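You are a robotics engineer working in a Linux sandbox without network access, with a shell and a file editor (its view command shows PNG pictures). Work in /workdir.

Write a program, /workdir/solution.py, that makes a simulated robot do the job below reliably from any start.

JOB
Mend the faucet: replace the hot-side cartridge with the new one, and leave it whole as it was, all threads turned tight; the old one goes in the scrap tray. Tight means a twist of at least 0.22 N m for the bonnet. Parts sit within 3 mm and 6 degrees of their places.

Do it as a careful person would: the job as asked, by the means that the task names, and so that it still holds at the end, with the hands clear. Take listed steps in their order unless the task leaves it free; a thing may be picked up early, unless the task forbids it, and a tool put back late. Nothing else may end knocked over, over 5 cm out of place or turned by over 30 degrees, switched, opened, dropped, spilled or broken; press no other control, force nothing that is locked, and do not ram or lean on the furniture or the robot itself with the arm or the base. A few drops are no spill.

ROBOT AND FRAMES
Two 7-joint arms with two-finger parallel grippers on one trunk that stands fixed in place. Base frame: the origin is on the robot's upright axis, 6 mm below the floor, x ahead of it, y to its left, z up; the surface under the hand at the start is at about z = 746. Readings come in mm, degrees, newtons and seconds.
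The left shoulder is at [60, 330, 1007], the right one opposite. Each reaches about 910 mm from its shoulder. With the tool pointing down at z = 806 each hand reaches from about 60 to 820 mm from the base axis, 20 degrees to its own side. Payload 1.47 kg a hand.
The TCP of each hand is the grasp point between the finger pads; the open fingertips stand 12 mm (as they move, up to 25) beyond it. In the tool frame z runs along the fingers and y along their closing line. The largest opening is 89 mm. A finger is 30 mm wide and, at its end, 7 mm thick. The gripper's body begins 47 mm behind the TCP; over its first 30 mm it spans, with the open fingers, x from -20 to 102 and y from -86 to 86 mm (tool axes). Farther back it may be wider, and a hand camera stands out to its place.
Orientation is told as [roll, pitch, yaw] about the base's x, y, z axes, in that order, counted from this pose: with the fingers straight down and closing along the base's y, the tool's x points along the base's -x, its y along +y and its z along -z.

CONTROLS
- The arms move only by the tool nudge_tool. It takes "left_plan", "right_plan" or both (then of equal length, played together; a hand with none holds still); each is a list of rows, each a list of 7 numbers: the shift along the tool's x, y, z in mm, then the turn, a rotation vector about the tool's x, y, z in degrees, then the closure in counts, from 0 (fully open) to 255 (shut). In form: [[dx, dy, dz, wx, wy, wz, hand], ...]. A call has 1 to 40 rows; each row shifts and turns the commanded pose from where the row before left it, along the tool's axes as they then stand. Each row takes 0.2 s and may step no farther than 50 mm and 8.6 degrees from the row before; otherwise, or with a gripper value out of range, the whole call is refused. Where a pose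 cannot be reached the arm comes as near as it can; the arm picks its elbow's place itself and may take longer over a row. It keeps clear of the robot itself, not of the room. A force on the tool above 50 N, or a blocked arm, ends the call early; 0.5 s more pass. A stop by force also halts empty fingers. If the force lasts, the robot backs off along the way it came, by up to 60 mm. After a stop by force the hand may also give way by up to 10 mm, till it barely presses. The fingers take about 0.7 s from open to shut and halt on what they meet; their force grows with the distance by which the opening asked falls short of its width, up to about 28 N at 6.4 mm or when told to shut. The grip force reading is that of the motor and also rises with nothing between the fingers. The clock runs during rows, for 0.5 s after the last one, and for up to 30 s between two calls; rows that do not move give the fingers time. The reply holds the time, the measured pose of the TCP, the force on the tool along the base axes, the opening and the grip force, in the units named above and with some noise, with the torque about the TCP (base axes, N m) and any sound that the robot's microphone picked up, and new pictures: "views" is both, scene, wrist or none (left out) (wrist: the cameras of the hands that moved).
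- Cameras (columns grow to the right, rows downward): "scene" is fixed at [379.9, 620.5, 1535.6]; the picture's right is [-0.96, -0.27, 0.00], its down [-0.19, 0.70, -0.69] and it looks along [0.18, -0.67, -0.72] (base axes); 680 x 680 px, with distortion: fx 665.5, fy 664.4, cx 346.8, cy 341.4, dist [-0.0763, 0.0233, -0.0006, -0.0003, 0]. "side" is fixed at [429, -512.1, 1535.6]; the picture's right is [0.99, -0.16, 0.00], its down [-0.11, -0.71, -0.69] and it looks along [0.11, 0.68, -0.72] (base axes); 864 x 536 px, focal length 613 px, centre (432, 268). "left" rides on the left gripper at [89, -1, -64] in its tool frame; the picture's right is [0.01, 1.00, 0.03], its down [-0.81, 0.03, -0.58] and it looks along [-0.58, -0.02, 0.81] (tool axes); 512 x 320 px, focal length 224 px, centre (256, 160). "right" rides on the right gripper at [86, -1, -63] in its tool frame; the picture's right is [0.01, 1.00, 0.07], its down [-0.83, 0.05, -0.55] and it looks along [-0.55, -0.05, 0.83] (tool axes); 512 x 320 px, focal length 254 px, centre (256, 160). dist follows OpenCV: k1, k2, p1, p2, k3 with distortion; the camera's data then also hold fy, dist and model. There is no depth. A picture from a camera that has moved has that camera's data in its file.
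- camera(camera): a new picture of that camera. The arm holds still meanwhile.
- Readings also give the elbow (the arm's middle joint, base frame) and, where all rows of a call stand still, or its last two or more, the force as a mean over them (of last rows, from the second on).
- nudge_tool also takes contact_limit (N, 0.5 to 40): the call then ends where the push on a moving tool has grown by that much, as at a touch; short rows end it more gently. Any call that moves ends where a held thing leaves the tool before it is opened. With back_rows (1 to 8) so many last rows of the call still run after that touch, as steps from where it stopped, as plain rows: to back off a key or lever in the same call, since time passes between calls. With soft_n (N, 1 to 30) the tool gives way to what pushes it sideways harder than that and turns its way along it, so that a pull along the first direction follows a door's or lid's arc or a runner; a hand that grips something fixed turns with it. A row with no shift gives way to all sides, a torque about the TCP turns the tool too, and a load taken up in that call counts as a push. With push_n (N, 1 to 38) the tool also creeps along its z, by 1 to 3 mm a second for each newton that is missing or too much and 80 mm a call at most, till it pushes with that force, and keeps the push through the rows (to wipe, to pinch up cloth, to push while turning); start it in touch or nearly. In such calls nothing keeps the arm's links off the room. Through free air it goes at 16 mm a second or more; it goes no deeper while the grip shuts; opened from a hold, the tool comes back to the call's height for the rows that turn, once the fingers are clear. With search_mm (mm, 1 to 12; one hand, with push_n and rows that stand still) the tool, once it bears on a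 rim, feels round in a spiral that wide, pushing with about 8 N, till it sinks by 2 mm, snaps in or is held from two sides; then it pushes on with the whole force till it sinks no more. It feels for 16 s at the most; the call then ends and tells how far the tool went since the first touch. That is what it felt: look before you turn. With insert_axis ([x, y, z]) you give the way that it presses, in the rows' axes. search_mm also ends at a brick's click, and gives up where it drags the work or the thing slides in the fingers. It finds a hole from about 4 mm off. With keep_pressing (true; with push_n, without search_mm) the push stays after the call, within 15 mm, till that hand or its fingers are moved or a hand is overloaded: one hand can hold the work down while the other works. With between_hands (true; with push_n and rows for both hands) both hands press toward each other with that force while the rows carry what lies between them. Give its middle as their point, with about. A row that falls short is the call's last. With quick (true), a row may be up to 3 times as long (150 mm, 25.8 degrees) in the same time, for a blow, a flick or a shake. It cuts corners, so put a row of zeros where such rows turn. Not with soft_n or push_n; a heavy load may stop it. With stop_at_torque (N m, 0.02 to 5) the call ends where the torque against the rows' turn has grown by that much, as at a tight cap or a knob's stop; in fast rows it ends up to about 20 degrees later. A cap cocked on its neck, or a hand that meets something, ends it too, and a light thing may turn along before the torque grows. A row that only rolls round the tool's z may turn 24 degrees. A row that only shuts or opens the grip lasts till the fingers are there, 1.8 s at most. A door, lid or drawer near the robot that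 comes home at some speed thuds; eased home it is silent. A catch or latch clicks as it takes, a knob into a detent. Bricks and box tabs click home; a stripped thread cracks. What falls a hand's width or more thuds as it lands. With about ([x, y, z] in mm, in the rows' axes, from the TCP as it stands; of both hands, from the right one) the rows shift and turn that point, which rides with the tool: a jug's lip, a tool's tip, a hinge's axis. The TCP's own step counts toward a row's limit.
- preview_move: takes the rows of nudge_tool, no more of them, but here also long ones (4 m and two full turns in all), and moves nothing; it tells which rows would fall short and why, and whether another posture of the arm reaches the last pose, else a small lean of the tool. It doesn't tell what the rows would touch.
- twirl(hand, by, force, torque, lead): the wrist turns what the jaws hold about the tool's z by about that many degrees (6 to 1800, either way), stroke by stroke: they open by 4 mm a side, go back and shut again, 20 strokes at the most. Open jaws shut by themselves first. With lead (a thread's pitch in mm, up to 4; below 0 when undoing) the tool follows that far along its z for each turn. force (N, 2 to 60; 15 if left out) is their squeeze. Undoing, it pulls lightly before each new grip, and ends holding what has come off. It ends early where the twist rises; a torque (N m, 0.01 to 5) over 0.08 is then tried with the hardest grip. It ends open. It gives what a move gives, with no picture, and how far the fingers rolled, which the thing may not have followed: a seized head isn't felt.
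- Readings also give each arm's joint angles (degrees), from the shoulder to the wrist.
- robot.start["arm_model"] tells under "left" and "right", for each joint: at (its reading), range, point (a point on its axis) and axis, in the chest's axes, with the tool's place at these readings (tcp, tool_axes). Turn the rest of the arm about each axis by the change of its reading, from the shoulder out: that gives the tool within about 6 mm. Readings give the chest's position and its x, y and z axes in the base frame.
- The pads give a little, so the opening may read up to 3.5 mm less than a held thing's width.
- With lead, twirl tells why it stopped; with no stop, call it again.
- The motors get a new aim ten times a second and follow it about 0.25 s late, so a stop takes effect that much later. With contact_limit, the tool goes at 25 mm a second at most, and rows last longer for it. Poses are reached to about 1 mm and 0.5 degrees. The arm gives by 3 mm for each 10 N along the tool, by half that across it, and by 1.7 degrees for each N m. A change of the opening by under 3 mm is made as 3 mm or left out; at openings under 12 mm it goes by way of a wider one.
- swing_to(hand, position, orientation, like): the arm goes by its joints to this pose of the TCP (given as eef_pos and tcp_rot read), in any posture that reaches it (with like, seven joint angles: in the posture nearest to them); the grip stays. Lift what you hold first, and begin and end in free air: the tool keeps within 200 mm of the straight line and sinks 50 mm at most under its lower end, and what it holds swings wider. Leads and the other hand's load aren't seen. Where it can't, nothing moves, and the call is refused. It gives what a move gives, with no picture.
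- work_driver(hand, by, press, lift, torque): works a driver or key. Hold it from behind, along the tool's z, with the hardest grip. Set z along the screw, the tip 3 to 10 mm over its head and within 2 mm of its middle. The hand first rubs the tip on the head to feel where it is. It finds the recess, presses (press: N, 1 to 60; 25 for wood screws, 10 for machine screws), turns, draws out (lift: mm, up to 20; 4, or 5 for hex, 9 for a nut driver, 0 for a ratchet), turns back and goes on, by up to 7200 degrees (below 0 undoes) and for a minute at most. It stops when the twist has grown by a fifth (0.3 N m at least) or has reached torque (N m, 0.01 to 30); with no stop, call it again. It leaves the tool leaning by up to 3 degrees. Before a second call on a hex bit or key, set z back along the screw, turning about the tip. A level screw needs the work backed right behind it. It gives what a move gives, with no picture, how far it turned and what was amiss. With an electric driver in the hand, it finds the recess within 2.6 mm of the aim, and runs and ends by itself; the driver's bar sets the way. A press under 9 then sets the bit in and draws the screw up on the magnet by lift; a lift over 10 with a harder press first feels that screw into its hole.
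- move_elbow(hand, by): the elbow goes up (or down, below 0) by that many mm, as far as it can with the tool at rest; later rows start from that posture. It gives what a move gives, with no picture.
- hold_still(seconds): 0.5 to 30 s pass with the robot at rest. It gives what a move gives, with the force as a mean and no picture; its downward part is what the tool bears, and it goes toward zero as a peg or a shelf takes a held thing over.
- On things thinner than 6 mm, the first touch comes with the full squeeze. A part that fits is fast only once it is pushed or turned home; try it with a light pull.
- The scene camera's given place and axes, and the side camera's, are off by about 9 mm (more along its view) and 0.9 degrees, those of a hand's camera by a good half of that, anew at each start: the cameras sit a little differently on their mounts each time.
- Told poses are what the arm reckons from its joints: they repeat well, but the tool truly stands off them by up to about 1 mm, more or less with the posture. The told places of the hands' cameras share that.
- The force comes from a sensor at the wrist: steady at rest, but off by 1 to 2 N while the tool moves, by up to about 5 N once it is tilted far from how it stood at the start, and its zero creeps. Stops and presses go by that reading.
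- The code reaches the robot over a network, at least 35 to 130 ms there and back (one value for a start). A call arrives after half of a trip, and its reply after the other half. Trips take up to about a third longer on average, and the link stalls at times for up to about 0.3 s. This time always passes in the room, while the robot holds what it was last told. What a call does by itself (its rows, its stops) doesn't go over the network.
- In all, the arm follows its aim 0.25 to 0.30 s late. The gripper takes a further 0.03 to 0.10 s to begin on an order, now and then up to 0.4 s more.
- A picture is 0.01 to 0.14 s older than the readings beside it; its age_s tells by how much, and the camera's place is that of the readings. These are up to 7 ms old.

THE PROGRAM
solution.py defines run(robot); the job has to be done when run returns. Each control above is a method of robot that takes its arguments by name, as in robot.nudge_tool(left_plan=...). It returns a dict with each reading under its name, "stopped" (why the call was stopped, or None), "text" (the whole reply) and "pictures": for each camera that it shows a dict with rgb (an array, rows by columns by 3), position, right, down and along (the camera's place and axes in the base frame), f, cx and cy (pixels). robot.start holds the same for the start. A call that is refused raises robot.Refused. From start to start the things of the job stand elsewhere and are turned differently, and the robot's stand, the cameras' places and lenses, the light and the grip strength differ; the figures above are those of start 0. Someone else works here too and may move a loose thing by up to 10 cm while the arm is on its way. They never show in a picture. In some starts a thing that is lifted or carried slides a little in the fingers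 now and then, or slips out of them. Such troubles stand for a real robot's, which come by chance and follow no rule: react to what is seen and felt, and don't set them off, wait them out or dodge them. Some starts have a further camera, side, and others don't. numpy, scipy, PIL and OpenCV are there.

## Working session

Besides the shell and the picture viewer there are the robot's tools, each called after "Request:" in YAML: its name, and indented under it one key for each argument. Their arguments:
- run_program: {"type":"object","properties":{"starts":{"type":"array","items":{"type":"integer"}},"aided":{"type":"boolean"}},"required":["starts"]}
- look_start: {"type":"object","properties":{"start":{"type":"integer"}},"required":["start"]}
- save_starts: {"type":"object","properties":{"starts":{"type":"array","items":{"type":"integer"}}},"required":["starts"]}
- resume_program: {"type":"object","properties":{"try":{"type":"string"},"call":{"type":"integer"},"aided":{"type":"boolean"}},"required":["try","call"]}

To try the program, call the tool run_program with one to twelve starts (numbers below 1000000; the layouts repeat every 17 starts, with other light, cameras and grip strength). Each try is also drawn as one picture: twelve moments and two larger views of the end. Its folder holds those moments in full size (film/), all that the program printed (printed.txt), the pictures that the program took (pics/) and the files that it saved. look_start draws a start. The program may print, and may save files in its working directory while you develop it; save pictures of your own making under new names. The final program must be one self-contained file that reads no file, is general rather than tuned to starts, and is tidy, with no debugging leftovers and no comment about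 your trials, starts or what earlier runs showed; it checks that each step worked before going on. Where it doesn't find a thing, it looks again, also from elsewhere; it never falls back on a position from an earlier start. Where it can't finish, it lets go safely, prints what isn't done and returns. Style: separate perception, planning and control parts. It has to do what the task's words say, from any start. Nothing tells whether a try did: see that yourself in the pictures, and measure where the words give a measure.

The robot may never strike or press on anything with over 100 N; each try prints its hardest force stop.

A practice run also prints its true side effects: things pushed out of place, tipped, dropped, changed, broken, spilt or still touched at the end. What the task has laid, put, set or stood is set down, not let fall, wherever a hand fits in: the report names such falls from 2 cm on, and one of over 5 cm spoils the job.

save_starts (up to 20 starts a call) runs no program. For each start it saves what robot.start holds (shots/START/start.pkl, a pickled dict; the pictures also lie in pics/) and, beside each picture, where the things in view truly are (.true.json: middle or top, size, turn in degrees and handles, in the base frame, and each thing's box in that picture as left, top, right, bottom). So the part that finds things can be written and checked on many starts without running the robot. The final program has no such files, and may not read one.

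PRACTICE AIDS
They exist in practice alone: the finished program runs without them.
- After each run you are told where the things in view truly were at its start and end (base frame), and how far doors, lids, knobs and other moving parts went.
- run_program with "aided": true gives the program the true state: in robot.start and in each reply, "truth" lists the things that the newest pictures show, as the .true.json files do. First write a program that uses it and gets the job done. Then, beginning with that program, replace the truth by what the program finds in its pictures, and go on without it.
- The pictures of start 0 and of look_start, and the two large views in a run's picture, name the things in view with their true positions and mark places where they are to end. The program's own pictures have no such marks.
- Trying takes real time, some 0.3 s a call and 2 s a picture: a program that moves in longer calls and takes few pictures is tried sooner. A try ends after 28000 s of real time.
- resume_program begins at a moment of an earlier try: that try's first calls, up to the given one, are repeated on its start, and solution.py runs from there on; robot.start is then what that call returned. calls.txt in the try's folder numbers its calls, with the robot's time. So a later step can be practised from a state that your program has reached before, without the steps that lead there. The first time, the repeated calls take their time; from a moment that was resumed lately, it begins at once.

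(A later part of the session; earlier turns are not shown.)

Request:
run_program:
  starts: [2025,2026,2027,2028,2029,2030,2031,2032,2033,2034,2035,2036]

```text
start 2025: the program ran to its end; ended at 504 s after 118 calls; force stops 0; side effects: none; picture: runs/063_start2025/film.png
truly, at the start (base frame, mm): new cartridge middle [724.0, -32.0, 763.0], turned -143.0 degrees; bonnet middle [658.0, 94.0, 848.0], turned 126.0 degrees; hot cross handle middle [658.0, 94.0, 881.0], turned -92.0 degrees; bonnet middle [652.0, -98.0, 847.0], turned -92.0 degrees; cold cross handle middle [652.0, -98.0, 881.0], turned -92.0 degrees; scrap dish top [548.0, -210.0, 735.0], turned -73.0 degrees; scrap tray middle [548.0, -210.0, 742.0], turned -73.0 degrees; dark slat middle [580.0, -475.0, 739.0], turned 174.0 degrees
truly, at the end (base frame, mm): new cartridge middle [724.0, -32.0, 763.0], turned -143.0 degrees; bonnet middle [457.0, 239.0, 748.0], turned 38.0 degrees; hot cross handle middle [555.0, 216.0, 745.0], turned -80.0 degrees; bonnet middle [652.0, -98.0, 847.0], turned -92.0 degrees; cold cross handle middle [652.0, -98.0, 881.0], turned -92.0 degrees; hot-side cartridge middle [597.0, -49.0, 742.0], turned -176.0 degrees; scrap dish top [551.0, -214.0, 735.0], turned -75.0 degrees
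Trying again, because the old cartridge slipped out of the fingers.
Trying again, because no hand can get at the old cartridge.
Trying again, because no hand can get at the old cartridge.
Trying again, because no hand can get at the old cartridge.
Trying again, because no hand can get at the old cartridge.
Stopped, because no hand can get at the old cartridge. Not done: put the old cartridge in the tray; seat the new cartridge; screw the bonnet tight; press the handle on.

start 2026: the program ran to its end; ended at 2156 s after 606 calls; force stops 0; side effects: none; picture: runs/063_start2026/film.png
truly, at the start (base frame, mm): new cartridge middle [520.0, 213.0, 767.0], turned -90.0 degrees; bonnet middle [634.0, 159.0, 858.0], turned -13.0 degrees; hot cross handle middle [634.0, 159.0, 894.0], turned -90.0 degrees; bonnet middle [633.0, -47.0, 857.0], turned -90.0 degrees; cold cross handle middle [633.0, -47.0, 894.0], turned -90.0 degrees; scrap dish top [551.0, -177.0, 736.0], turned -76.0 degrees; dark slat middle [536.0, -646.0, 739.0], turned 176.0 degrees; dark slat middle [561.0, -572.0, 739.0], turned 180.0 degrees; slatted base middle [587.0, -773.0, 791.0], turned -90.0 degrees; dark slat middle [558.0, -501.0, 739.0], turned -168.0 degrees
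truly, at the end (base frame, mm): new cartridge middle [635.0, 159.0, 861.0], turned -90.0 degrees; bonnet middle [634.0, 159.0, 857.0], turned 156.0 degrees; hot cross handle middle [634.0, 159.0, 894.0], turned 0.0 degrees; bonnet middle [633.0, -47.0, 857.0], turned -90.0 degrees; cold cross handle middle [633.0, -47.0, 894.0], turned -90.0 degrees; hot-side cartridge middle [551.0, -174.0, 771.0], turned -115.0 degrees; scrap dish top [551.0, -177.0, 736.0], turned -76.0 degrees; dark slat middle [551.0, -445.0, 739.0], turned -175.0 degrees; dark slat middle [558.0, -501.0, 739.0], turned -168.0 degrees; dark slat middle [548.0, -374.0, 739.0], turned -171.0 degrees
Trying again, because the bonnet slipped out of the fingers.
Trying again, because the bonnet slipped out of the fingers.
Trying again, because the bonnet slipped out of the fingers.
Trying again, because the handle slipped out of the fingers.
Trying again, because the handle slipped out of the fingers.
Trying again, because the handle slipped out of the fingers.
Trying again, because the handle slipped out of the fingers.
The faucet is mended, and the old cartridge is in the scrap tray.

start 2027: the program ran to its end; ended at 661 s after 197 calls; force stops 0; side effects: none; picture: runs/063_start2027/film.png
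truly, at the start (base frame, mm): new cartridge middle [447.0, 185.0, 780.0], turned -120.0 degrees; bonnet middle [678.0, 170.0, 871.0], turned -84.0 degrees; hot cross handle middle [678.0, 170.0, 908.0], turned -84.0 degrees; bonnet middle [699.0, -37.0, 871.0], turned -84.0 degrees; cold cross handle middle [699.0, -37.0, 908.0], turned -84.0 degrees; scrap dish top [610.0, -200.0, 749.0], turned -88.0 degrees; scrap tray middle [610.0, -200.0, 756.0], turned -88.0 degrees
truly, at the end (base frame, mm): new cartridge middle [678.0, 170.0, 875.0], turned -121.0 degrees; bonnet middle [678.0, 170.0, 871.0], turned -64.0 degrees; hot cross handle middle [678.0, 170.0, 908.0], turned -84.0 degrees; bonnet middle [699.0, -37.0, 871.0], turned -84.0 degrees; cold cross handle middle [699.0, -37.0, 908.0], turned -84.0 degrees; hot-side cartridge middle [608.0, -201.0, 784.0], turned -114.0 degrees; scrap dish top [610.0, -200.0, 749.0], turned -88.0 degrees
The faucet is mended, and the old cartridge is in the scrap tray.

start 2028: the program ran to its end; ended at 828 s after 251 calls; force stops 0; side effects: none; picture: runs/063_start2028/film.png
truly, at the start (base frame, mm): new cartridge middle [685.0, 257.0, 784.0], turned -17.0 degrees; bonnet middle [704.0, 165.0, 875.0], turned -90.0 degrees; hot cross handle middle [704.0, 165.0, 912.0], turned -90.0 degrees; bonnet middle [703.0, -43.0, 875.0], turned -90.0 degrees; cold cross handle middle [703.0, -43.0, 912.0], turned -90.0 degrees; scrap dish top [597.0, -191.0, 754.0], turned -76.0 degrees; scrap tray middle [597.0, -191.0, 761.0], turned -76.0 degrees
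truly, at the end (base frame, mm): new cartridge middle [705.0, 165.0, 879.0], turned -17.0 degrees; bonnet middle [704.0, 165.0, 875.0], turned -143.0 degrees; hot cross handle middle [704.0, 165.0, 912.0], turned -90.0 degrees; bonnet middle [703.0, -43.0, 875.0], turned -90.0 degrees; cold cross handle middle [703.0, -43.0, 912.0], turned -90.0 degrees; hot-side cartridge middle [600.0, -190.0, 789.0], turned -124.0 degrees; scrap dish top [597.0, -191.0, 754.0], turned -76.0 degrees
Trying again, because the handle does not stay where it was seen.
Trying again, because the handle slipped out of the fingers.
The faucet is mended, and the old cartridge is in the scrap tray.

start 2029: the program ran to its end; ended at 723 s after 228 calls; force stops 0; side effects: none; picture: runs/063_start2029/film.png
truly, at the start (base frame, mm): new cartridge middle [613.0, 298.0, 776.0], turned 53.0 degrees; bonnet middle [677.0, 47.0, 871.0], turned 77.0 degrees; hot cross handle middle [677.0, 47.0, 908.0], turned -96.0 degrees; bonnet middle [654.0, -165.0, 870.0], turned -96.0 degrees; cold cross handle middle [654.0, -165.0, 908.0], turned -96.0 degrees; scrap dish top [528.0, -118.0, 745.0], turned -105.0 degrees; dark slat middle [495.0, -726.0, 748.0], turned 176.0 degrees; dark slat middle [527.0, -677.0, 748.0], turned 174.0 degrees; dark slat middle [532.0, -631.0, 748.0], turned 174.0 degrees; dark slat middle [537.0, -586.0, 748.0], turned 174.0 degrees; slatted base middle [534.0, -880.0, 799.0], turned -96.0 degrees; acorn cap middle [648.0, -713.0, 751.0], turned 115.0 degrees; acorn cap middle [629.0, -555.0, 751.0], turned 39.0 degrees; dark slat middle [587.0, -496.0, 748.0], turned -153.0 degrees; acorn cap middle [716.0, -662.0, 751.0], turned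 96.0 degrees
truly, at the end (base frame, mm): new cartridge middle [677.0, 47.0, 874.0], turned 35.0 degrees; bonnet middle [677.0, 47.0, 870.0], turned 25.0 degrees; hot cross handle middle [677.0, 47.0, 908.0], turned 173.0 degrees; bonnet middle [654.0, -165.0, 870.0], turned -96.0 degrees; cold cross handle middle [654.0, -165.0, 908.0], turned -96.0 degrees; hot-side cartridge middle [530.0, -119.0, 780.0], turned -67.0 degrees; scrap dish top [528.0, -118.0, 745.0], turned -105.0 degrees; dark slat middle [537.0, -586.0, 748.0], turned 174.0 degrees; dark slat middle [532.0, -631.0, 748.0], turned 174.0 degrees; dark slat middle [587.0, -496.0, 748.0], turned -153.0 degrees
Trying again, because the handle slipped out of the fingers.
Trying again, because the handle slipped out of the fingers.
The faucet is mended, and the old cartridge is in the scrap tray.

start 2030: the program ran to its end; ended at 775 s after 219 calls; force stops 0; side effects: none; picture: runs/063_start2030/film.png
truly, at the start (base frame, mm): new cartridge middle [561.0, 191.0, 775.0], turned -82.0 degrees; bonnet middle [655.0, 90.0, 860.0], turned 16.0 degrees; hot cross handle middle [655.0, 90.0, 895.0], turned -94.0 degrees; bonnet middle [643.0, -104.0, 860.0], turned -94.0 degrees; cold cross handle middle [643.0, -104.0, 895.0], turned -94.0 degrees; scrap dish top [552.0, -251.0, 746.0], turned -99.0 degrees; scrap tray middle [552.0, -251.0, 754.0], turned -99.0 degrees
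truly, at the end (base frame, mm): new cartridge middle [655.0, 90.0, 864.0], turned -84.0 degrees; bonnet middle [655.0, 90.0, 860.0], turned 122.0 degrees; hot cross handle middle [655.0, 90.0, 895.0], turned -94.0 degrees; bonnet middle [643.0, -104.0, 860.0], turned -94.0 degrees; cold cross handle middle [643.0, -104.0, 895.0], turned -94.0 degrees; hot-side cartridge middle [552.0, -253.0, 779.0], turned -124.0 degrees; scrap dish top [552.0, -251.0, 746.0], turned -99.0 degrees; dark slat middle [523.0, -437.0, 749.0], turned -142.0 degrees; dark slat middle [499.0, -594.0, 749.0], turned -172.0 degrees; dark slat middle [549.0, -539.0, 749.0], turned 176.0 degrees
Trying again, because the bonnet slipped out of the fingers.
Trying again, because the bonnet slipped out of the fingers.
The faucet is mended, and the old cartridge is in the scrap tray.

start 2031: the program ran to its end; ended at 595 s after 191 calls; force stops 0; side effects: none; picture: runs/063_start2031/film.png
truly, at the start (base frame, mm): new cartridge middle [587.0, 182.0, 768.0], turned -18.0 degrees; bonnet middle [686.0, 119.0, 852.0], turned 24.0 degrees; hot cross handle middle [686.0, 119.0, 885.0], turned -84.0 degrees; bonnet middle [707.0, -69.0, 851.0], turned -84.0 degrees; cold cross handle middle [707.0, -69.0, 885.0], turned -84.0 degrees; scrap dish top [623.0, -210.0, 741.0], turned -67.0 degrees
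truly, at the end (base frame, mm): bonnet middle [686.0, 119.0, 851.0], turned -17.0 degrees; hot cross handle middle [686.0, 119.0, 885.0], turned -83.0 degrees; bonnet middle [707.0, -69.0, 851.0], turned -84.0 degrees; cold cross handle middle [707.0, -69.0, 885.0], turned -84.0 degrees; hot-side cartridge middle [627.0, -212.0, 772.0], turned -110.0 degrees; scrap dish top [623.0, -210.0, 741.0], turned -67.0 degrees
The faucet is mended, and the old cartridge is in the scrap tray.

start 2032: the program ran to its end; ended at 633 s after 193 calls; force stops 0; side effects: none; picture: runs/063_start2032/film.png
truly, at the start (base frame, mm): new cartridge middle [523.0, 566.0, 774.0], turned -171.0 degrees; bonnet middle [685.0, 360.0, 863.0], turned -94.0 degrees; hot cross handle middle [685.0, 360.0, 900.0], turned -94.0 degrees; bonnet middle [670.0, 155.0, 863.0], turned -94.0 degrees; cold cross handle middle [670.0, 155.0, 900.0], turned -94.0 degrees; scrap dish top [563.0, 236.0, 743.0], turned 96.0 degrees; dark slat middle [634.0, -207.0, 747.0], turned 177.0 degrees
truly, at the end (base frame, mm): new cartridge middle [685.0, 360.0, 868.0], turned 167.0 degrees; bonnet middle [685.0, 360.0, 863.0], turned -37.0 degrees; hot cross handle middle [685.0, 360.0, 900.0], turned -93.0 degrees; bonnet middle [670.0, 155.0, 863.0], turned -94.0 degrees; cold cross handle middle [670.0, 155.0, 900.0], turned -94.0 degrees; hot-side cartridge middle [560.0, 235.0, 778.0], turned -104.0 degrees; scrap dish top [563.0, 236.0, 743.0], turned 96.0 degrees; slatted base middle [579.0, -567.0, 798.0], turned -94.0 degrees; dark slat middle [571.0, -410.0, 747.0], turned 176.0 degrees; dark slat middle [565.0, -365.0, 747.0], turned 176.0 degrees
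The faucet is mended, and the old cartridge is in the scrap tray.

start 2033: the program ran to its end; ended at 685 s after 220 calls; force stops 0; side effects: none; picture: runs/063_start2033/film.png
truly, at the start (base frame, mm): new cartridge middle [572.0, -143.0, 776.0], turned -44.0 degrees; bonnet middle [688.0, 71.0, 868.0], turned -124.0 degrees; hot cross handle middle [688.0, 71.0, 904.0], turned -84.0 degrees; bonnet middle [710.0, -136.0, 867.0], turned -84.0 degrees; cold cross handle middle [710.0, -136.0, 904.0], turned -84.0 degrees; scrap dish top [610.0, -285.0, 745.0], turned -100.0 degrees
truly, at the end (base frame, mm): new cartridge middle [689.0, 71.0, 871.0], turned -25.0 degrees; bonnet middle [688.0, 71.0, 867.0], turned 139.0 degrees; hot cross handle middle [688.0, 71.0, 904.0], turned -84.0 degrees; bonnet middle [710.0, -136.0, 867.0], turned -84.0 degrees; cold cross handle middle [710.0, -136.0, 904.0], turned -84.0 degrees; hot-side cartridge middle [613.0, -284.0, 780.0], turned -110.0 degrees; scrap dish top [610.0, -285.0, 745.0], turned -100.0 degrees
The faucet is mended, and the old cartridge is in the scrap tray.

start 2034: the program ran to its end; ended at 784 s after 257 calls; force stops 0; side effects: none; picture: runs/063_start2034/film.png
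truly, at the start (base frame, mm): new cartridge middle [528.0, 335.0, 777.0], turned 163.0 degrees; bonnet middle [647.0, 79.0, 864.0], turned -92.0 degrees; hot cross handle middle [647.0, 79.0, 900.0], turned -92.0 degrees; bonnet middle [642.0, -121.0, 864.0], turned -92.0 degrees; cold cross handle middle [642.0, -121.0, 900.0], turned -92.0 degrees; scrap dish top [546.0, -244.0, 748.0], turned -93.0 degrees
truly, at the end (base frame, mm): new cartridge middle [648.0, 78.0, 868.0], turned 142.0 degrees; bonnet middle [647.0, 79.0, 864.0], turned 34.0 degrees; hot cross handle middle [647.0, 79.0, 900.0], turned -96.0 degrees; bonnet middle [642.0, -121.0, 864.0], turned -92.0 degrees; cold cross handle middle [642.0, -121.0, 900.0], turned -92.0 degrees; hot-side cartridge middle [548.0, -247.0, 781.0], turned -116.0 degrees; scrap dish top [546.0, -244.0, 748.0], turned -93.0 degrees; dark slat middle [554.0, -477.0, 750.0], turned -164.0 degrees; dark slat middle [576.0, -560.0, 750.0], turned 179.0 degrees; dark slat middle [562.0, -602.0, 750.0], turned 178.0 degrees
Trying again, because the bonnet slipped out of the fingers.
The faucet is mended, and the old cartridge is in the scrap tray.

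start 2035: the program ran to its end; ended at 671 s after 219 calls; force stops 0; side effects: none; picture: runs/063_start2035/film.png
truly, at the start (base frame, mm): new cartridge middle [733.0, -30.0, 769.0], turned 43.0 degrees; bonnet middle [671.0, 149.0, 862.0], turned -167.0 degrees; hot cross handle middle [671.0, 149.0, 898.0], turned -93.0 degrees; bonnet middle [661.0, -59.0, 861.0], turned -93.0 degrees; cold cross handle middle [661.0, -59.0, 898.0], turned -93.0 degrees; scrap dish top [526.0, -34.0, 738.0], turned 58.0 degrees; scrap tray middle [526.0, -34.0, 746.0], turned 58.0 degrees
truly, at the end (base frame, mm): new cartridge middle [671.0, 149.0, 865.0], turned 27.0 degrees; bonnet middle [671.0, 149.0, 861.0], turned -66.0 degrees; hot cross handle middle [671.0, 149.0, 898.0], turned -92.0 degrees; bonnet middle [661.0, -59.0, 861.0], turned -93.0 degrees; cold cross handle middle [661.0, -59.0, 898.0], turned -93.0 degrees; hot-side cartridge middle [528.0, -35.0, 773.0], turned -117.0 degrees; scrap dish top [526.0, -34.0, 738.0], turned 58.0 degrees; dark slat middle [553.0, -409.0, 741.0], turned -176.0 degrees; dark slat middle [571.0, -488.0, 741.0], turned 177.0 degrees; dark slat middle [568.0, -534.0, 741.0], turned 177.0 degrees
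Trying again, because the new cartridge slipped out of the fingers.
The faucet is mended, and the old cartridge is in the scrap tray.

start 2036: the program ran to its end; ended at 564 s after 191 calls; force stops 0; side effects: none; picture: runs/063_start2036/film.png
truly, at the start (base frame, mm): new cartridge middle [587.0, 139.0, 774.0], turned 163.0 degrees; bonnet middle [701.0, 144.0, 863.0], turned -94.0 degrees; hot cross handle middle [701.0, 144.0, 899.0], turned -94.0 degrees; bonnet middle [686.0, -58.0, 863.0], turned -94.0 degrees; cold cross handle middle [686.0, -58.0, 899.0], turned -94.0 degrees; scrap dish top [580.0, -212.0, 744.0], turned -75.0 degrees; scrap tray middle [580.0, -212.0, 751.0], turned -75.0 degrees
truly, at the end (base frame, mm): new cartridge middle [702.0, 144.0, 867.0], turned 163.0 degrees; bonnet middle [701.0, 144.0, 863.0], turned -163.0 degrees; hot cross handle middle [701.0, 144.0, 899.0], turned -93.0 degrees; bonnet middle [686.0, -58.0, 863.0], turned -94.0 degrees; cold cross handle middle [686.0, -58.0, 899.0], turned -94.0 degrees; hot-side cartridge middle [580.0, -213.0, 778.0], turned -125.0 degrees; scrap dish top [580.0, -212.0, 744.0], turned -75.0 degrees; dark slat middle [562.0, -466.0, 748.0], turned 178.0 degrees; dark slat middle [581.0, -533.0, 748.0], turned 176.0 degrees; dark slat middle [580.0, -397.0, 748.0], turned -170.0 degrees
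The faucet is mended, and the old cartridge is in the scrap tray.
```

View /workdir/runs/063_start2025/film.png

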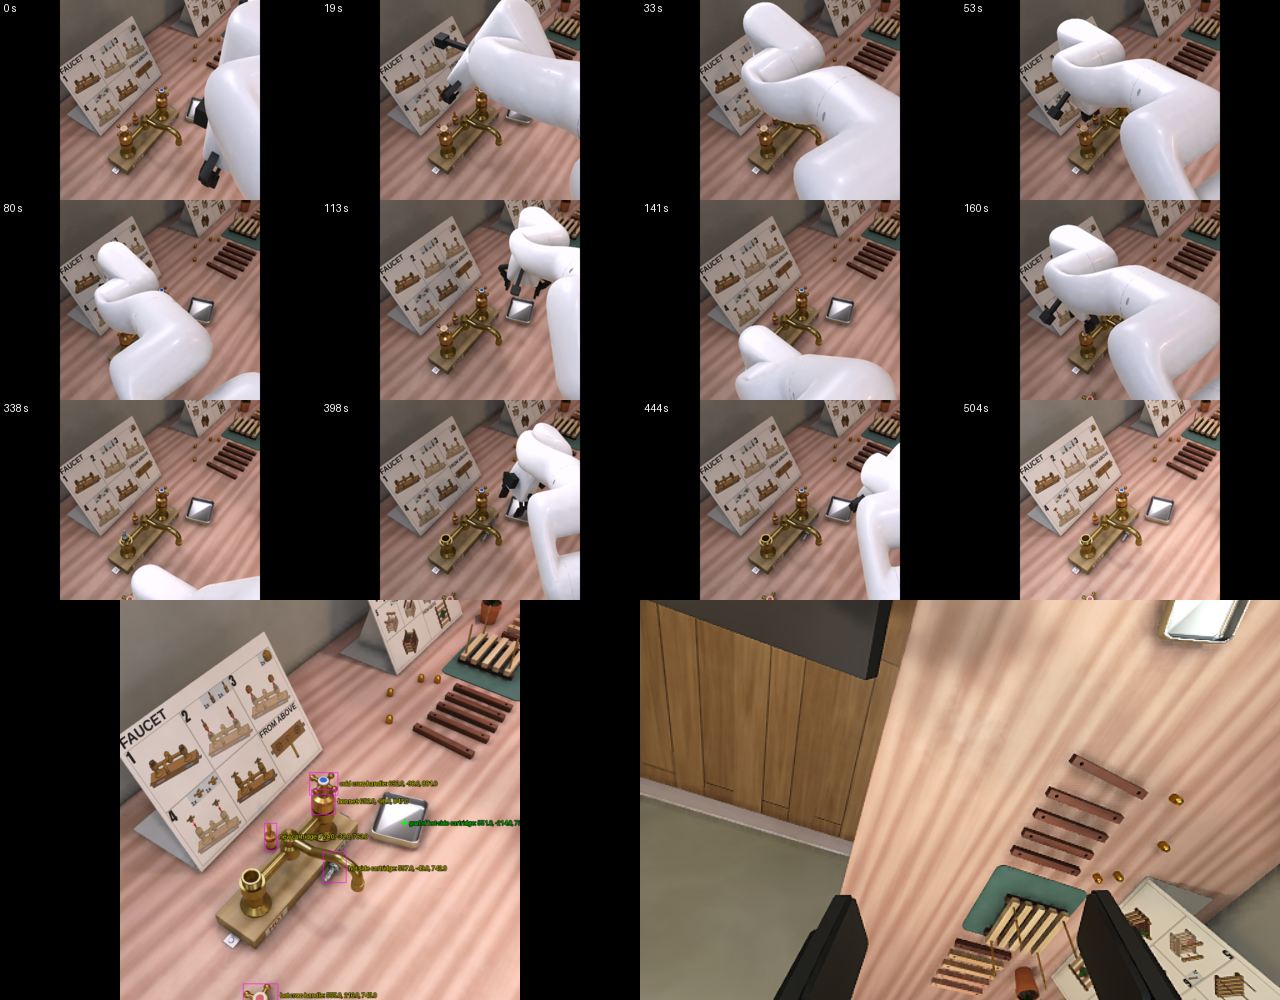

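```bash
cd /workdir && md5sum solution.py && ls runs/063_start2025 runs/063_start2025/pics | head -100 && tail -45 runs/063_start2025/calls.txt | cut -c1-220 && wc -l src/*.py
```

```text
e94bb7b837e2c0b192abe86b28f6370b  solution.py
runs/063_start2025:
calls.txt
film
film.png
pics
printed.txt
solution.py

runs/063_start2025/pics:
000_left.json
000_left.png
000_right.json
000_right.png
000_scene.json
000_scene.png
000_side.json
000_side.png
008_left.json
008_left.png
011_left.json
011_left.png
014_left.json
014_left.png
016_left.json
016_left.png
019_left.json
019_left.png
021_left.json
021_left.png
024_left.json
024_left.png
026_left.json
026_left.png
029_left.json
029_left.png
031_left.json
031_left.png
042_left.json
042_left.png
045_left.json
045_left.png
048_left.json
048_left.png
051_left.json
051_left.png
058_left.json
058_left.png
062_left.json
062_left.png
085_left.json
085_left.png
088_left.json
088_left.png
099_left.json
099_left.png
108_left.json
108_left.png
110_left.json
110_left.png
113_left.json
113_left.png
115_left.json
115_left.png
117_left.json
117_left.png
119_left.json
119_left.png
123_left.json
123_left.png
125_left.json
125_left.png
129_left.json
129_left.png
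131_left.json
131_left.png
134_left.json
134_left.png
137_left.json
137_left.png
140_left.json
140_left.png
142_left.json
142_left.png
74 353.3 s nudge_tool
75 356.1 s nudge_tool
76 357.3 s nudge_tool
77 357.3 s camera
78 360.4 s nudge_tool
79 365.0 s nudge_tool
80 366.6 s hold_still
81 367.7 s nudge_tool
82 372.1 s nudge_tool
83 376.0 s nudge_tool
84 377.2 s nudge_tool
85 377.3 s camera
86 385.1 s nudge_tool
87 385.2 s camera
88 397.5 s nudge_tool
89 397.6 s camera
90 399.5 s nudge_tool
91 399.6 s camera
92 406.8 s nudge_tool
93 406.9 s camera
94 412.9 s nudge_tool
95 413.0 s camera
96 421.8 s nudge_tool
97 427.4 s nudge_tool
98 427.5 s camera
99 432.7 s nudge_tool
100 432.8 s camera
101 442.7 s nudge_tool
102 444.3 s nudge_tool
103 444.4 s camera
104 449.6 s nudge_tool
105 449.7 s camera
106 457.9 s nudge_tool
107 463.4 s nudge_tool
108 463.4 s camera
109 468.7 s nudge_tool
110 468.7 s camera
111 477.4 s nudge_tool
112 482.8 s nudge_tool
113 482.9 s camera
114 488.3 s nudge_tool
115 488.3 s camera
116 496.6 s nudge_tool
117 502.9 s nudge_tool
118 504.0 s swing_to
  114 src/a_geometry.py
  332 src/b_models.py
  432 src/c_perception.py
  312 src/d_planning.py
  186 src/e_control.py
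  550 src/f_job.py
 1926 total
```

```bash
cd /workdir && cat src/a_geometry.py src/d_planning.py
```

```text
"""Replace the hot-side cartridge of a bridge faucet with a two-armed robot.

The file has five parts: geometry, perception, planning, control and the job itself.
Lengths are in mm, angles in degrees, and places in the robot's base frame.
"""
from contextlib import suppress
from dataclasses import dataclass, field, replace
from functools import cache, cached_property, partial
from itertools import product
from operator import itemgetter

import cv2
import numpy as np
from scipy import ndimage
from scipy.linalg import eigvalsh
from scipy.optimize import least_squares
from scipy.spatial.transform import Rotation
from scipy.stats import qmc

# ======================================================================================
# Geometry
# ======================================================================================

UP = np.array([0.0, 0.0, 1.0])
TOOL_DOWN = np.diag([-1.0, 1.0, -1.0])


class Trouble(Exception):
    """A step that could not be done. Its cost is taken from the patience for trying again."""
    cost = 3


class Mishap(Trouble):
    """Trouble that comes by chance, such as a part that slips or is moved."""
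    cost = 1


def unit(vector):
    return vector / np.maximum(np.linalg.norm(vector, axis=-1, keepdims=True), 1e-9)


def turn(vector):
    """The rotation matrix of a rotation vector."""
    return cv2.Rodrigues(np.radians(vector, dtype=float))[0]


def turn_vector(matrix):
    return Rotation.from_matrix(matrix).as_rotvec(degrees=True)


def attitude(heading, tilt, spin=0.0):
    """The axes of a thing whose own z is tilted toward a heading."""
    return turn(UP * heading) @ turn([0, tilt, 0]) @ turn(UP * spin)


def swing(source, target):
    """The shortest rotation vector that takes one direction to another."""
    normal = np.cross(source, target)
    return unit(normal) * np.degrees(np.arctan2(np.linalg.norm(normal), source @ target))


def level(angle):
    """Horizontal unit vectors at the given bearings."""
    angle = np.radians(angle)
    return np.stack([np.cos(angle), np.sin(angle), np.zeros_like(angle)], axis=-1)


def bearing(vector):
    return np.degrees(np.arctan2(vector[1], vector[0]))


def at_height(point, z):
    return np.array([point[0], point[1], z])


def apart(first, second):
    """Horizontal distance."""
    return np.linalg.norm((first - second)[..., :2], axis=-1)


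@dataclass
class Pose:
    place: np.ndarray
    axes: np.ndarray = field(default_factory=lambda: np.eye(3))

    @property
    def z(self):
        return self.axes[:, 2]

    @property
    def tilt(self):
        return np.degrees(np.arccos(np.clip(self.axes[2, 2], -1, 1)))

    def apply(self, points):
        return np.asarray(points, float) @ self.axes.T + self.place

    def local(self, points):
        return (points - self.place) @ self.axes

    def inverse(self):
        return Pose(-self.place @ self.axes, self.axes.T)

    def shifted(self, shift):
        return Pose(self.place + shift, self.axes)

    def __matmul__(self, other):
        return Pose(self.apply(other.place), self.axes @ other.axes)


def tool_pose(place, yaw, lean=0.0):
    """Fingers down, turned by yaw; a positive lean about the closing line lifts the camera."""
    return Pose(np.asarray(place, float), attitude(yaw, lean) @ TOOL_DOWN)


# ======================================================================================
# Planning
# ======================================================================================

CAMERA_PLACE = np.array([88.0, 0.0, -64.0])
FULL_OPENING = 88.8
GRIP_SLACKS = 26.0, 10.0
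LEAST_GAP = 3.0


class Reach:
    """What one arm can reach, and how it gets there without passing the end of its wrist's roll."""

    def __init__(self, side):
        self.sign = 1 if side == "left" else -1
        self.shoulder = np.array([60.0, 330.0 * self.sign, 1007.0])

    def split(self, pose):
        """A pose as place, lean vector and roll; the wrist's range ends at rolls of 0 and 360."""
        lean = swing(-UP, pose.z)
        yaw = bearing(-turn(-lean) @ pose.axes[:, 0])
        return np.r_[pose.place, lean, self.sign * (yaw - bearing(pose.place - self.shoulder)) % 360]

    def join(self, parts):
        yaw = bearing(parts[:3] - self.shoulder) + self.sign * parts[6]
        return Pose(parts[:3], turn(parts[3:6]) @ turn(UP * yaw) @ TOOL_DOWN)

    def stretch(self, pose):
        """The distance from the shoulder to the wrist."""
        x, y, z = pose.local(self.shoulder)
        return np.hypot(np.hypot(x, y) - 76, z + 247)

    def spare(self, pose):
        """How far a pose is from the limits of the arm's stretch and roll, and from the other, resting arm."""
        stretch = self.stretch(pose)
        from_other = apart(pose.apply([(0, 0, 0), (0, 0, -247)]), np.array([190, -400 * self.sign, 0])).min()
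        return min(645 - stretch, stretch - 220, 160 - abs(self.split(pose)[6] - 180), from_other - 300)

    def raised(self, parts, z):
        """A split pose lifted to at least a height, and drawn in as far as the arm's length asks."""
        parts = np.r_[parts[:2], max(z, parts[2]), parts[3:]]
        parts[:3] -= 1.2 * max(self.stretch(self.join(parts)) - 645, 0) * level(bearing(parts[:3] - self.shoulder))
        return parts


# ---- Ways through free air ------------------------------------------------------------

def stops(way, stride, angle):
    """Split poses along a way, no farther apart than a stride and an angle."""
    for start, end in zip(way, way[1:]):
        change = end - start
        count = int(np.ceil(np.hypot(np.linalg.norm(change[:3]) / stride, np.linalg.norm(change[3:]) / angle)))
        yield from np.linspace(start, end, count + 1)[1:]


def crossing(reach, first, last, detour, z):
    """Split poses from first to last by way of some points, at the height z but for ramps to higher ends."""
    way = np.linspace(first, last, len(detour) + 2)
    way[1:-1, :2] = detour[:, :2]
    for stop in [first, *stops(way, 33, 360)]:
        ramp = max(end[2] - 1.2 * max(apart(stop, end) - 65, 0) for end in (first, last))
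        yield reach.raised(np.r_[stop[:2], ramp, stop[3:]], z)


def hazard(faucet, way, hold):
    """How bad a way is for a part that falls: worse the higher it is, and the nearer to the faucet."""
    places = np.array([way[0], *stops(way, 12, 2.5)])[:, :3]
    nearness = np.exp(-apart(places[:, None], faucet.balls[::3, :3]).min(axis=1) / 80)
    return (places[:, 2] - faucet.bench - hold.pose.place[2]) @ (0.15 + nearness)


def route(room, reach, start, goal, opening, hold):
    """A clear way between two split poses: up, across and down.

    From under the spout or the like, it first steps aside. A part is carried low and round the faucet.
    """
    def gap(stop):
        return room.clearance(reach.join(stop), opening, hold)

    def needed(stop):
        """Near its ends a way may be as narrow as they are."""
        return min(25, *(min(0.7 * width, width - 1) + 0.2 * apart(stop, end) for end, width in ends))

    def is_clear(way):
        return all(gap(stop) >= needed(stop) for stop in stops(way, 12, 8))

    def foot_of_climb(end):
        steps = [(0, 0)] + list(product((25, 50, 90), range(0, 360, 45)))
        for foot in (end + np.r_[length * level(heading), 0, 0, 0, 0] for length, heading in steps):
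            if reach.stretch(reach.join(foot)) <= max(645, reach.stretch(reach.join(end))):
                if is_clear([end, foot, reach.raised(foot, faucet.bench + 260)]):
                    return foot
        return end

    faucet = room.faucet
    ends = [(end, gap(end)) for end in (start, goal)]
    first, last = foot_of_climb(start), foot_of_climb(goal)
    lowest = max(min(start[2], goal[2]), faucet.bench + (0 if hold else 160))
    ways = [[start, first, *crossing(reach, first, last, detour, lowest + rise), last, goal]
            for detour in faucet.detours(first, last)[:None if hold else 1] for rise in range(0, 325, 25)]
    for way in sorted(ways, key=lambda way: hazard(faucet, way, hold)) if hold else ways:
        if is_clear(way):
            return way
    raise Trouble("there is no clear way for the hand")


# ---- Where to look from ---------------------------------------------------------------

def aimed_at(target, distance, yaw, lean):
    """The tool's pose in which its camera has a target in the free middle of the picture."""
    return tool_pose(target, yaw, lean) @ Pose(-CAMERA_PLACE - distance * turn([0, -32, 0]) @ UP)


def viewpoints(room, reach, target, distance, count):
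    """Poses from which the hand camera sees a target, from sides as different as possible."""
    around = target + 14 * np.vstack([level(np.arange(0, 360, 60.0)), UP])
    options, chosen = [], []
    for yaw, lean in product(range(0, 360, 20), (0, -20, 25)):
        pose = aimed_at(target, distance, yaw, lean)
        is_high = pose.place[2] > room.faucet.bench + 95
        if is_high and reach.spare(pose) > 10 and room.clearance(pose, FULL_OPENING) > 30:
            eye = pose.apply(CAMERA_PLACE)
            merit = 2 * in_sight(eye, around, room.balls).mean() - abs(lean) / 80 + min(reach.spare(pose), 80) / 400
            options.append((pose, unit(eye - target), merit))
    while options and len(chosen) < count:
        totals = [merit + 2 * min([0.7] + [np.linalg.norm(side - other[1]) for other in chosen])
                  for _, side, merit in options]
        chosen.append(options.pop(np.argmax(totals)))
    return [option[0] for option in chosen]


# ---- How to take a part and where to leave it -----------------------------------------

@dataclass
class Hold:
    """A part between the fingers: its pose in the tool frame, its width there, and the opening that frees it.

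    In a rough hold the part may turn as the fingers shut.
    """
    part: Thing
    pose: Pose
    width: float
    opening: float
    rough: bool = False

    @property
    def lean(self):
        """By how much the tool leans when the part is upright."""
        return np.copysign(180 - self.pose.tilt, self.pose.z[0])

    @property
    def is_straight(self):
        return abs(self.lean) < 0.5

    def tool_at(self, part_pose):
        return part_pose @ self.pose.inverse()


def pad_on(point, axes, lean, width, floor, least_share=0.0):
    """The tool's pose that has a point between the pads and keeps above a floor, or None.

    The point lies at a share of the way from the TCP to the pads' edge.
    """
    pads = corners(finger_boxes(width)[[0, 4]])
    to_edge = axes @ [np.clip(-lean / 2, -15, 15), 0, fingertip(width)]
    share = max((point[2] + (pads @ axes[2]).min() - floor) / to_edge[2], least_share)
    return Pose(point - share * to_edge, axes) if share < 0.78 else None


def holds(part, pinch, slack=GRIP_SLACKS[0]):
    """The ways to take a part by a pinch as it stands or lies, with the fingers opened by some slack."""
    floor = part.foot + pinch.shoulder + 2.5
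    for yaw, sign in product(pinch.yaws, (1, -1)):
        turned = part.pose @ Pose(np.zeros(3), turn(UP * yaw))
        point, closing = turned.apply(pinch.point), sign * turned.axes[:, 1]
        slope, slant = abs(closing[2]), turn(swing(level(bearing(closing)), closing))
        for lean in pinch.leans if slope < 0.3 else ():
            axes = slant @ tool_pose(point, bearing(closing) - 90, lean).axes
            tool = pad_on(point, axes, lean, pinch.width, floor + slope * slack / 2)
            if tool:
                yield Hold(part, tool.inverse() @ part.pose, pinch.width, min(pinch.width + slack, FULL_OPENING))


def rough_holds(part):
    """Ways to take a part across any side with the fingertips, good only for moving it into the open."""
    outline, floor = part.pose.apply(part.shape.points), part.foot + 1.5
    for share, yaw, lean, cant in qmc.scale(qmc.Halton(4, scramble=False).random(12000),
                                            (0.1, 0, -40, -20), (0.95, 360, 88, 20)):
        point = part.pose.apply(UP * share * part.shape.height)
        axes = tool_pose(point, yaw, lean).axes @ turn([cant, 0, 0])
        x, y, z = ((outline - point) @ axes).T
        across = np.r_[-4, 4, y[(np.abs(x - np.clip(lean / 3, -10, 10)) < 21) & (z < 14)]]
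        width, middle = np.ptp(across), point + axes[:, 1] * (across.min() + across.max()) / 2
        tool = pad_on(middle, axes, lean, width, floor + abs(cant) / 12, least_share=0.65)
        if tool and width + GRIP_SLACKS[-1] < FULL_OPENING:
            yield Hold(part, tool.inverse() @ part.pose, width, width + GRIP_SLACKS[-1], rough=True)


def way_out(faucet, pose):
    """The direction in which a hand draws back: straight up from the faucet, elsewhere more along itself."""
    return UP if apart(pose.place, faucet.hot) < 20 else unit(0.5 * UP - pose.z)


def hover(faucet, hold, part_pose):
    """From where a hand goes straight to take or leave a part."""
    pose = hold.tool_at(part_pose)
    return pose.shifted(hold.part.lift * way_out(faucet, pose))


def ease(room, reach, hold, part_pose):
    """How well a hand can take or leave a part at a pose; minus infinity where it cannot."""
    pose, above = hold.tool_at(part_pose), hover(room.faucet, hold, part_pose)
    spare = min(reach.spare(pose), reach.spare(above))
    if spare < 0 or not room.off_floor(pose, finger_boxes(hold.width), 0.5):
        return -np.inf
    passes = [(Pose(place, pose.axes), hold.opening) for place in np.linspace(pose.place, above.place, 4)]
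    gap = 25.0
    for hand in passes + [(above, hold.width, hold)]:
        gap = min(gap, room.clearance(*hand))
        if gap < LEAST_GAP:
            return -np.inf
    seen = in_sight(above.apply(CAMERA_PLACE), part_pose.apply(hold.part.shape.points[::20]), room.balls)
    return gap / 10 + min(spare, 50) / 50 + seen.mean() - (180 - pose.tilt) / 20


def best_goal(room, reach, hold, goals):
    """The pose among goals at which a held part is left most easily and with least turning, after its merit."""
    def roll(pose):
        return reach.split(hold.tool_at(pose))[6]

    merits = [(ease(room, reach, hold, goal) - abs(roll(goal) - roll(hold.part.pose)) / 120, goal) for goal in goals]
    return max([(-np.inf, None)] + merits, key=itemgetter(0))


def takes_only_its_part(room, hold):
    """Whether nothing else stands between the pads as they shut on a loose part."""
    return hold.part.mounted or room.gap(hold.tool_at(hold.part.pose), jaw_space(hold.opening)) > 0


def best_carry(room, reach, candidates, goals):
    """The hold among some candidates and the goal that suit best, or None."""
    picks = [(ease(room, reach, hold, hold.part.pose), hold) for hold in candidates if takes_only_its_part(room, hold)]
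    plans = []
    for merit, hold in sorted(picks, key=itemgetter(0), reverse=True):
        if np.isinf(merit) or len(plans) == 6:
            break
        goal_merit, goal = best_goal(room, reach, hold, goals(hold))
        if goal:
            plans.append((merit + goal_merit, hold, goal))
    return max(plans, key=itemgetter(0))[1:] if plans else None


def plan_carry(room, reach, part, goals):
    """The hold and goal for the first pinch that will do, or None. goals(hold) gives the poses to choose from."""
    may_lean = part.slides_out or not part.mounted
    for pinch, slack in product(part.pinches if part.pose.tilt < 10 else part.spare_pinches, GRIP_SLACKS):
        allowed = [hold for hold in holds(part, pinch, slack) if may_lean or hold.is_straight]
        plan = best_carry(room, reach, allowed, goals)
        if plan:
            return plan
    return None


def plan_rough_carry(room, reach, part, goals):
    return None if part.mounted else best_carry(room, reach, rough_holds(part), goals)


def placings(spots, tilt, hold):
    """Poses in which a held part can be let go on some spots with a given tilt, the fingers level."""
    leans = {(hold.lean + sign * tilt + 180) % 360 - 180 for sign in (-1, 1) if not hold.rough}
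    return [resting(hold.part.shape, tool_pose(spot, yaw, lean).axes @ hold.pose.axes, spot, spot[2])
            for lean in leans if -36 < lean < 66 for spot in spots for yaw in range(0, 360, 20)]


def can_stand_up(room, reach, part, spot, heading):
    """Whether a hand can stand up a part that lies on a spot with its top toward a heading."""
    spot = np.array(spot)
    lying = replace(part, pose=resting(part.shape, attitude(heading, 90), spot, spot[2]))
    return any(np.isfinite(ease(room, reach, hold, goal)) for hold in holds(lying, lying.spare_pinches[0])
               if -52 < hold.lean < 82 and np.isfinite(ease(room, reach, hold, lying.pose))
               for goal in placings([spot], 15, hold))


def layings(is_handy, spots, tilt, hold):
    """Poses in which a held part is laid on its side so that it is handy, even after rolling a little."""
    return [pose for spot in spots for pose in placings([spot], tilt, hold)
            if all(is_handy(tuple(spot), round(bearing(pose.z) + off) % 360) for off in (0, -20, 20))]


def shiftings(spots, hold):
    """Poses on some spots in which a held part lies as it lay before, but for a turn about the upright."""
    return [resting(hold.part.shape, turn(UP * yaw) @ hold.part.pose.axes, spot, spot[2])
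            for spot in spots for yaw in range(0, 360, 30)]


def seatings(hold):
    """The poses in which a part, held along its axis, fits its seat: a round one turned any way."""
    seat = hold.part.seat
    yaws = range(0, 360, 20) if hold.part.shape.period == 1 else [0]
    return [Pose(seat.place, turn(UP * yaw) @ seat.axes) for yaw in yaws if hold.is_straight]


def free_spots(room, bare, near):
    """A few bare points of the bench with room around them, as near to a point as possible."""
    spots = []
    for spot in sorted(bare, key=lambda point: apart(point, near)):
        roomy = (apart(room.solids[:, :3], spot) - room.solids[:, 3]).min() > 70
        if roomy and room.leaflet.local(spot)[0] < -120 and all(apart(spot, other) > 70 for other in spots):
            spots.append(spot)
    return spots[:4]
```

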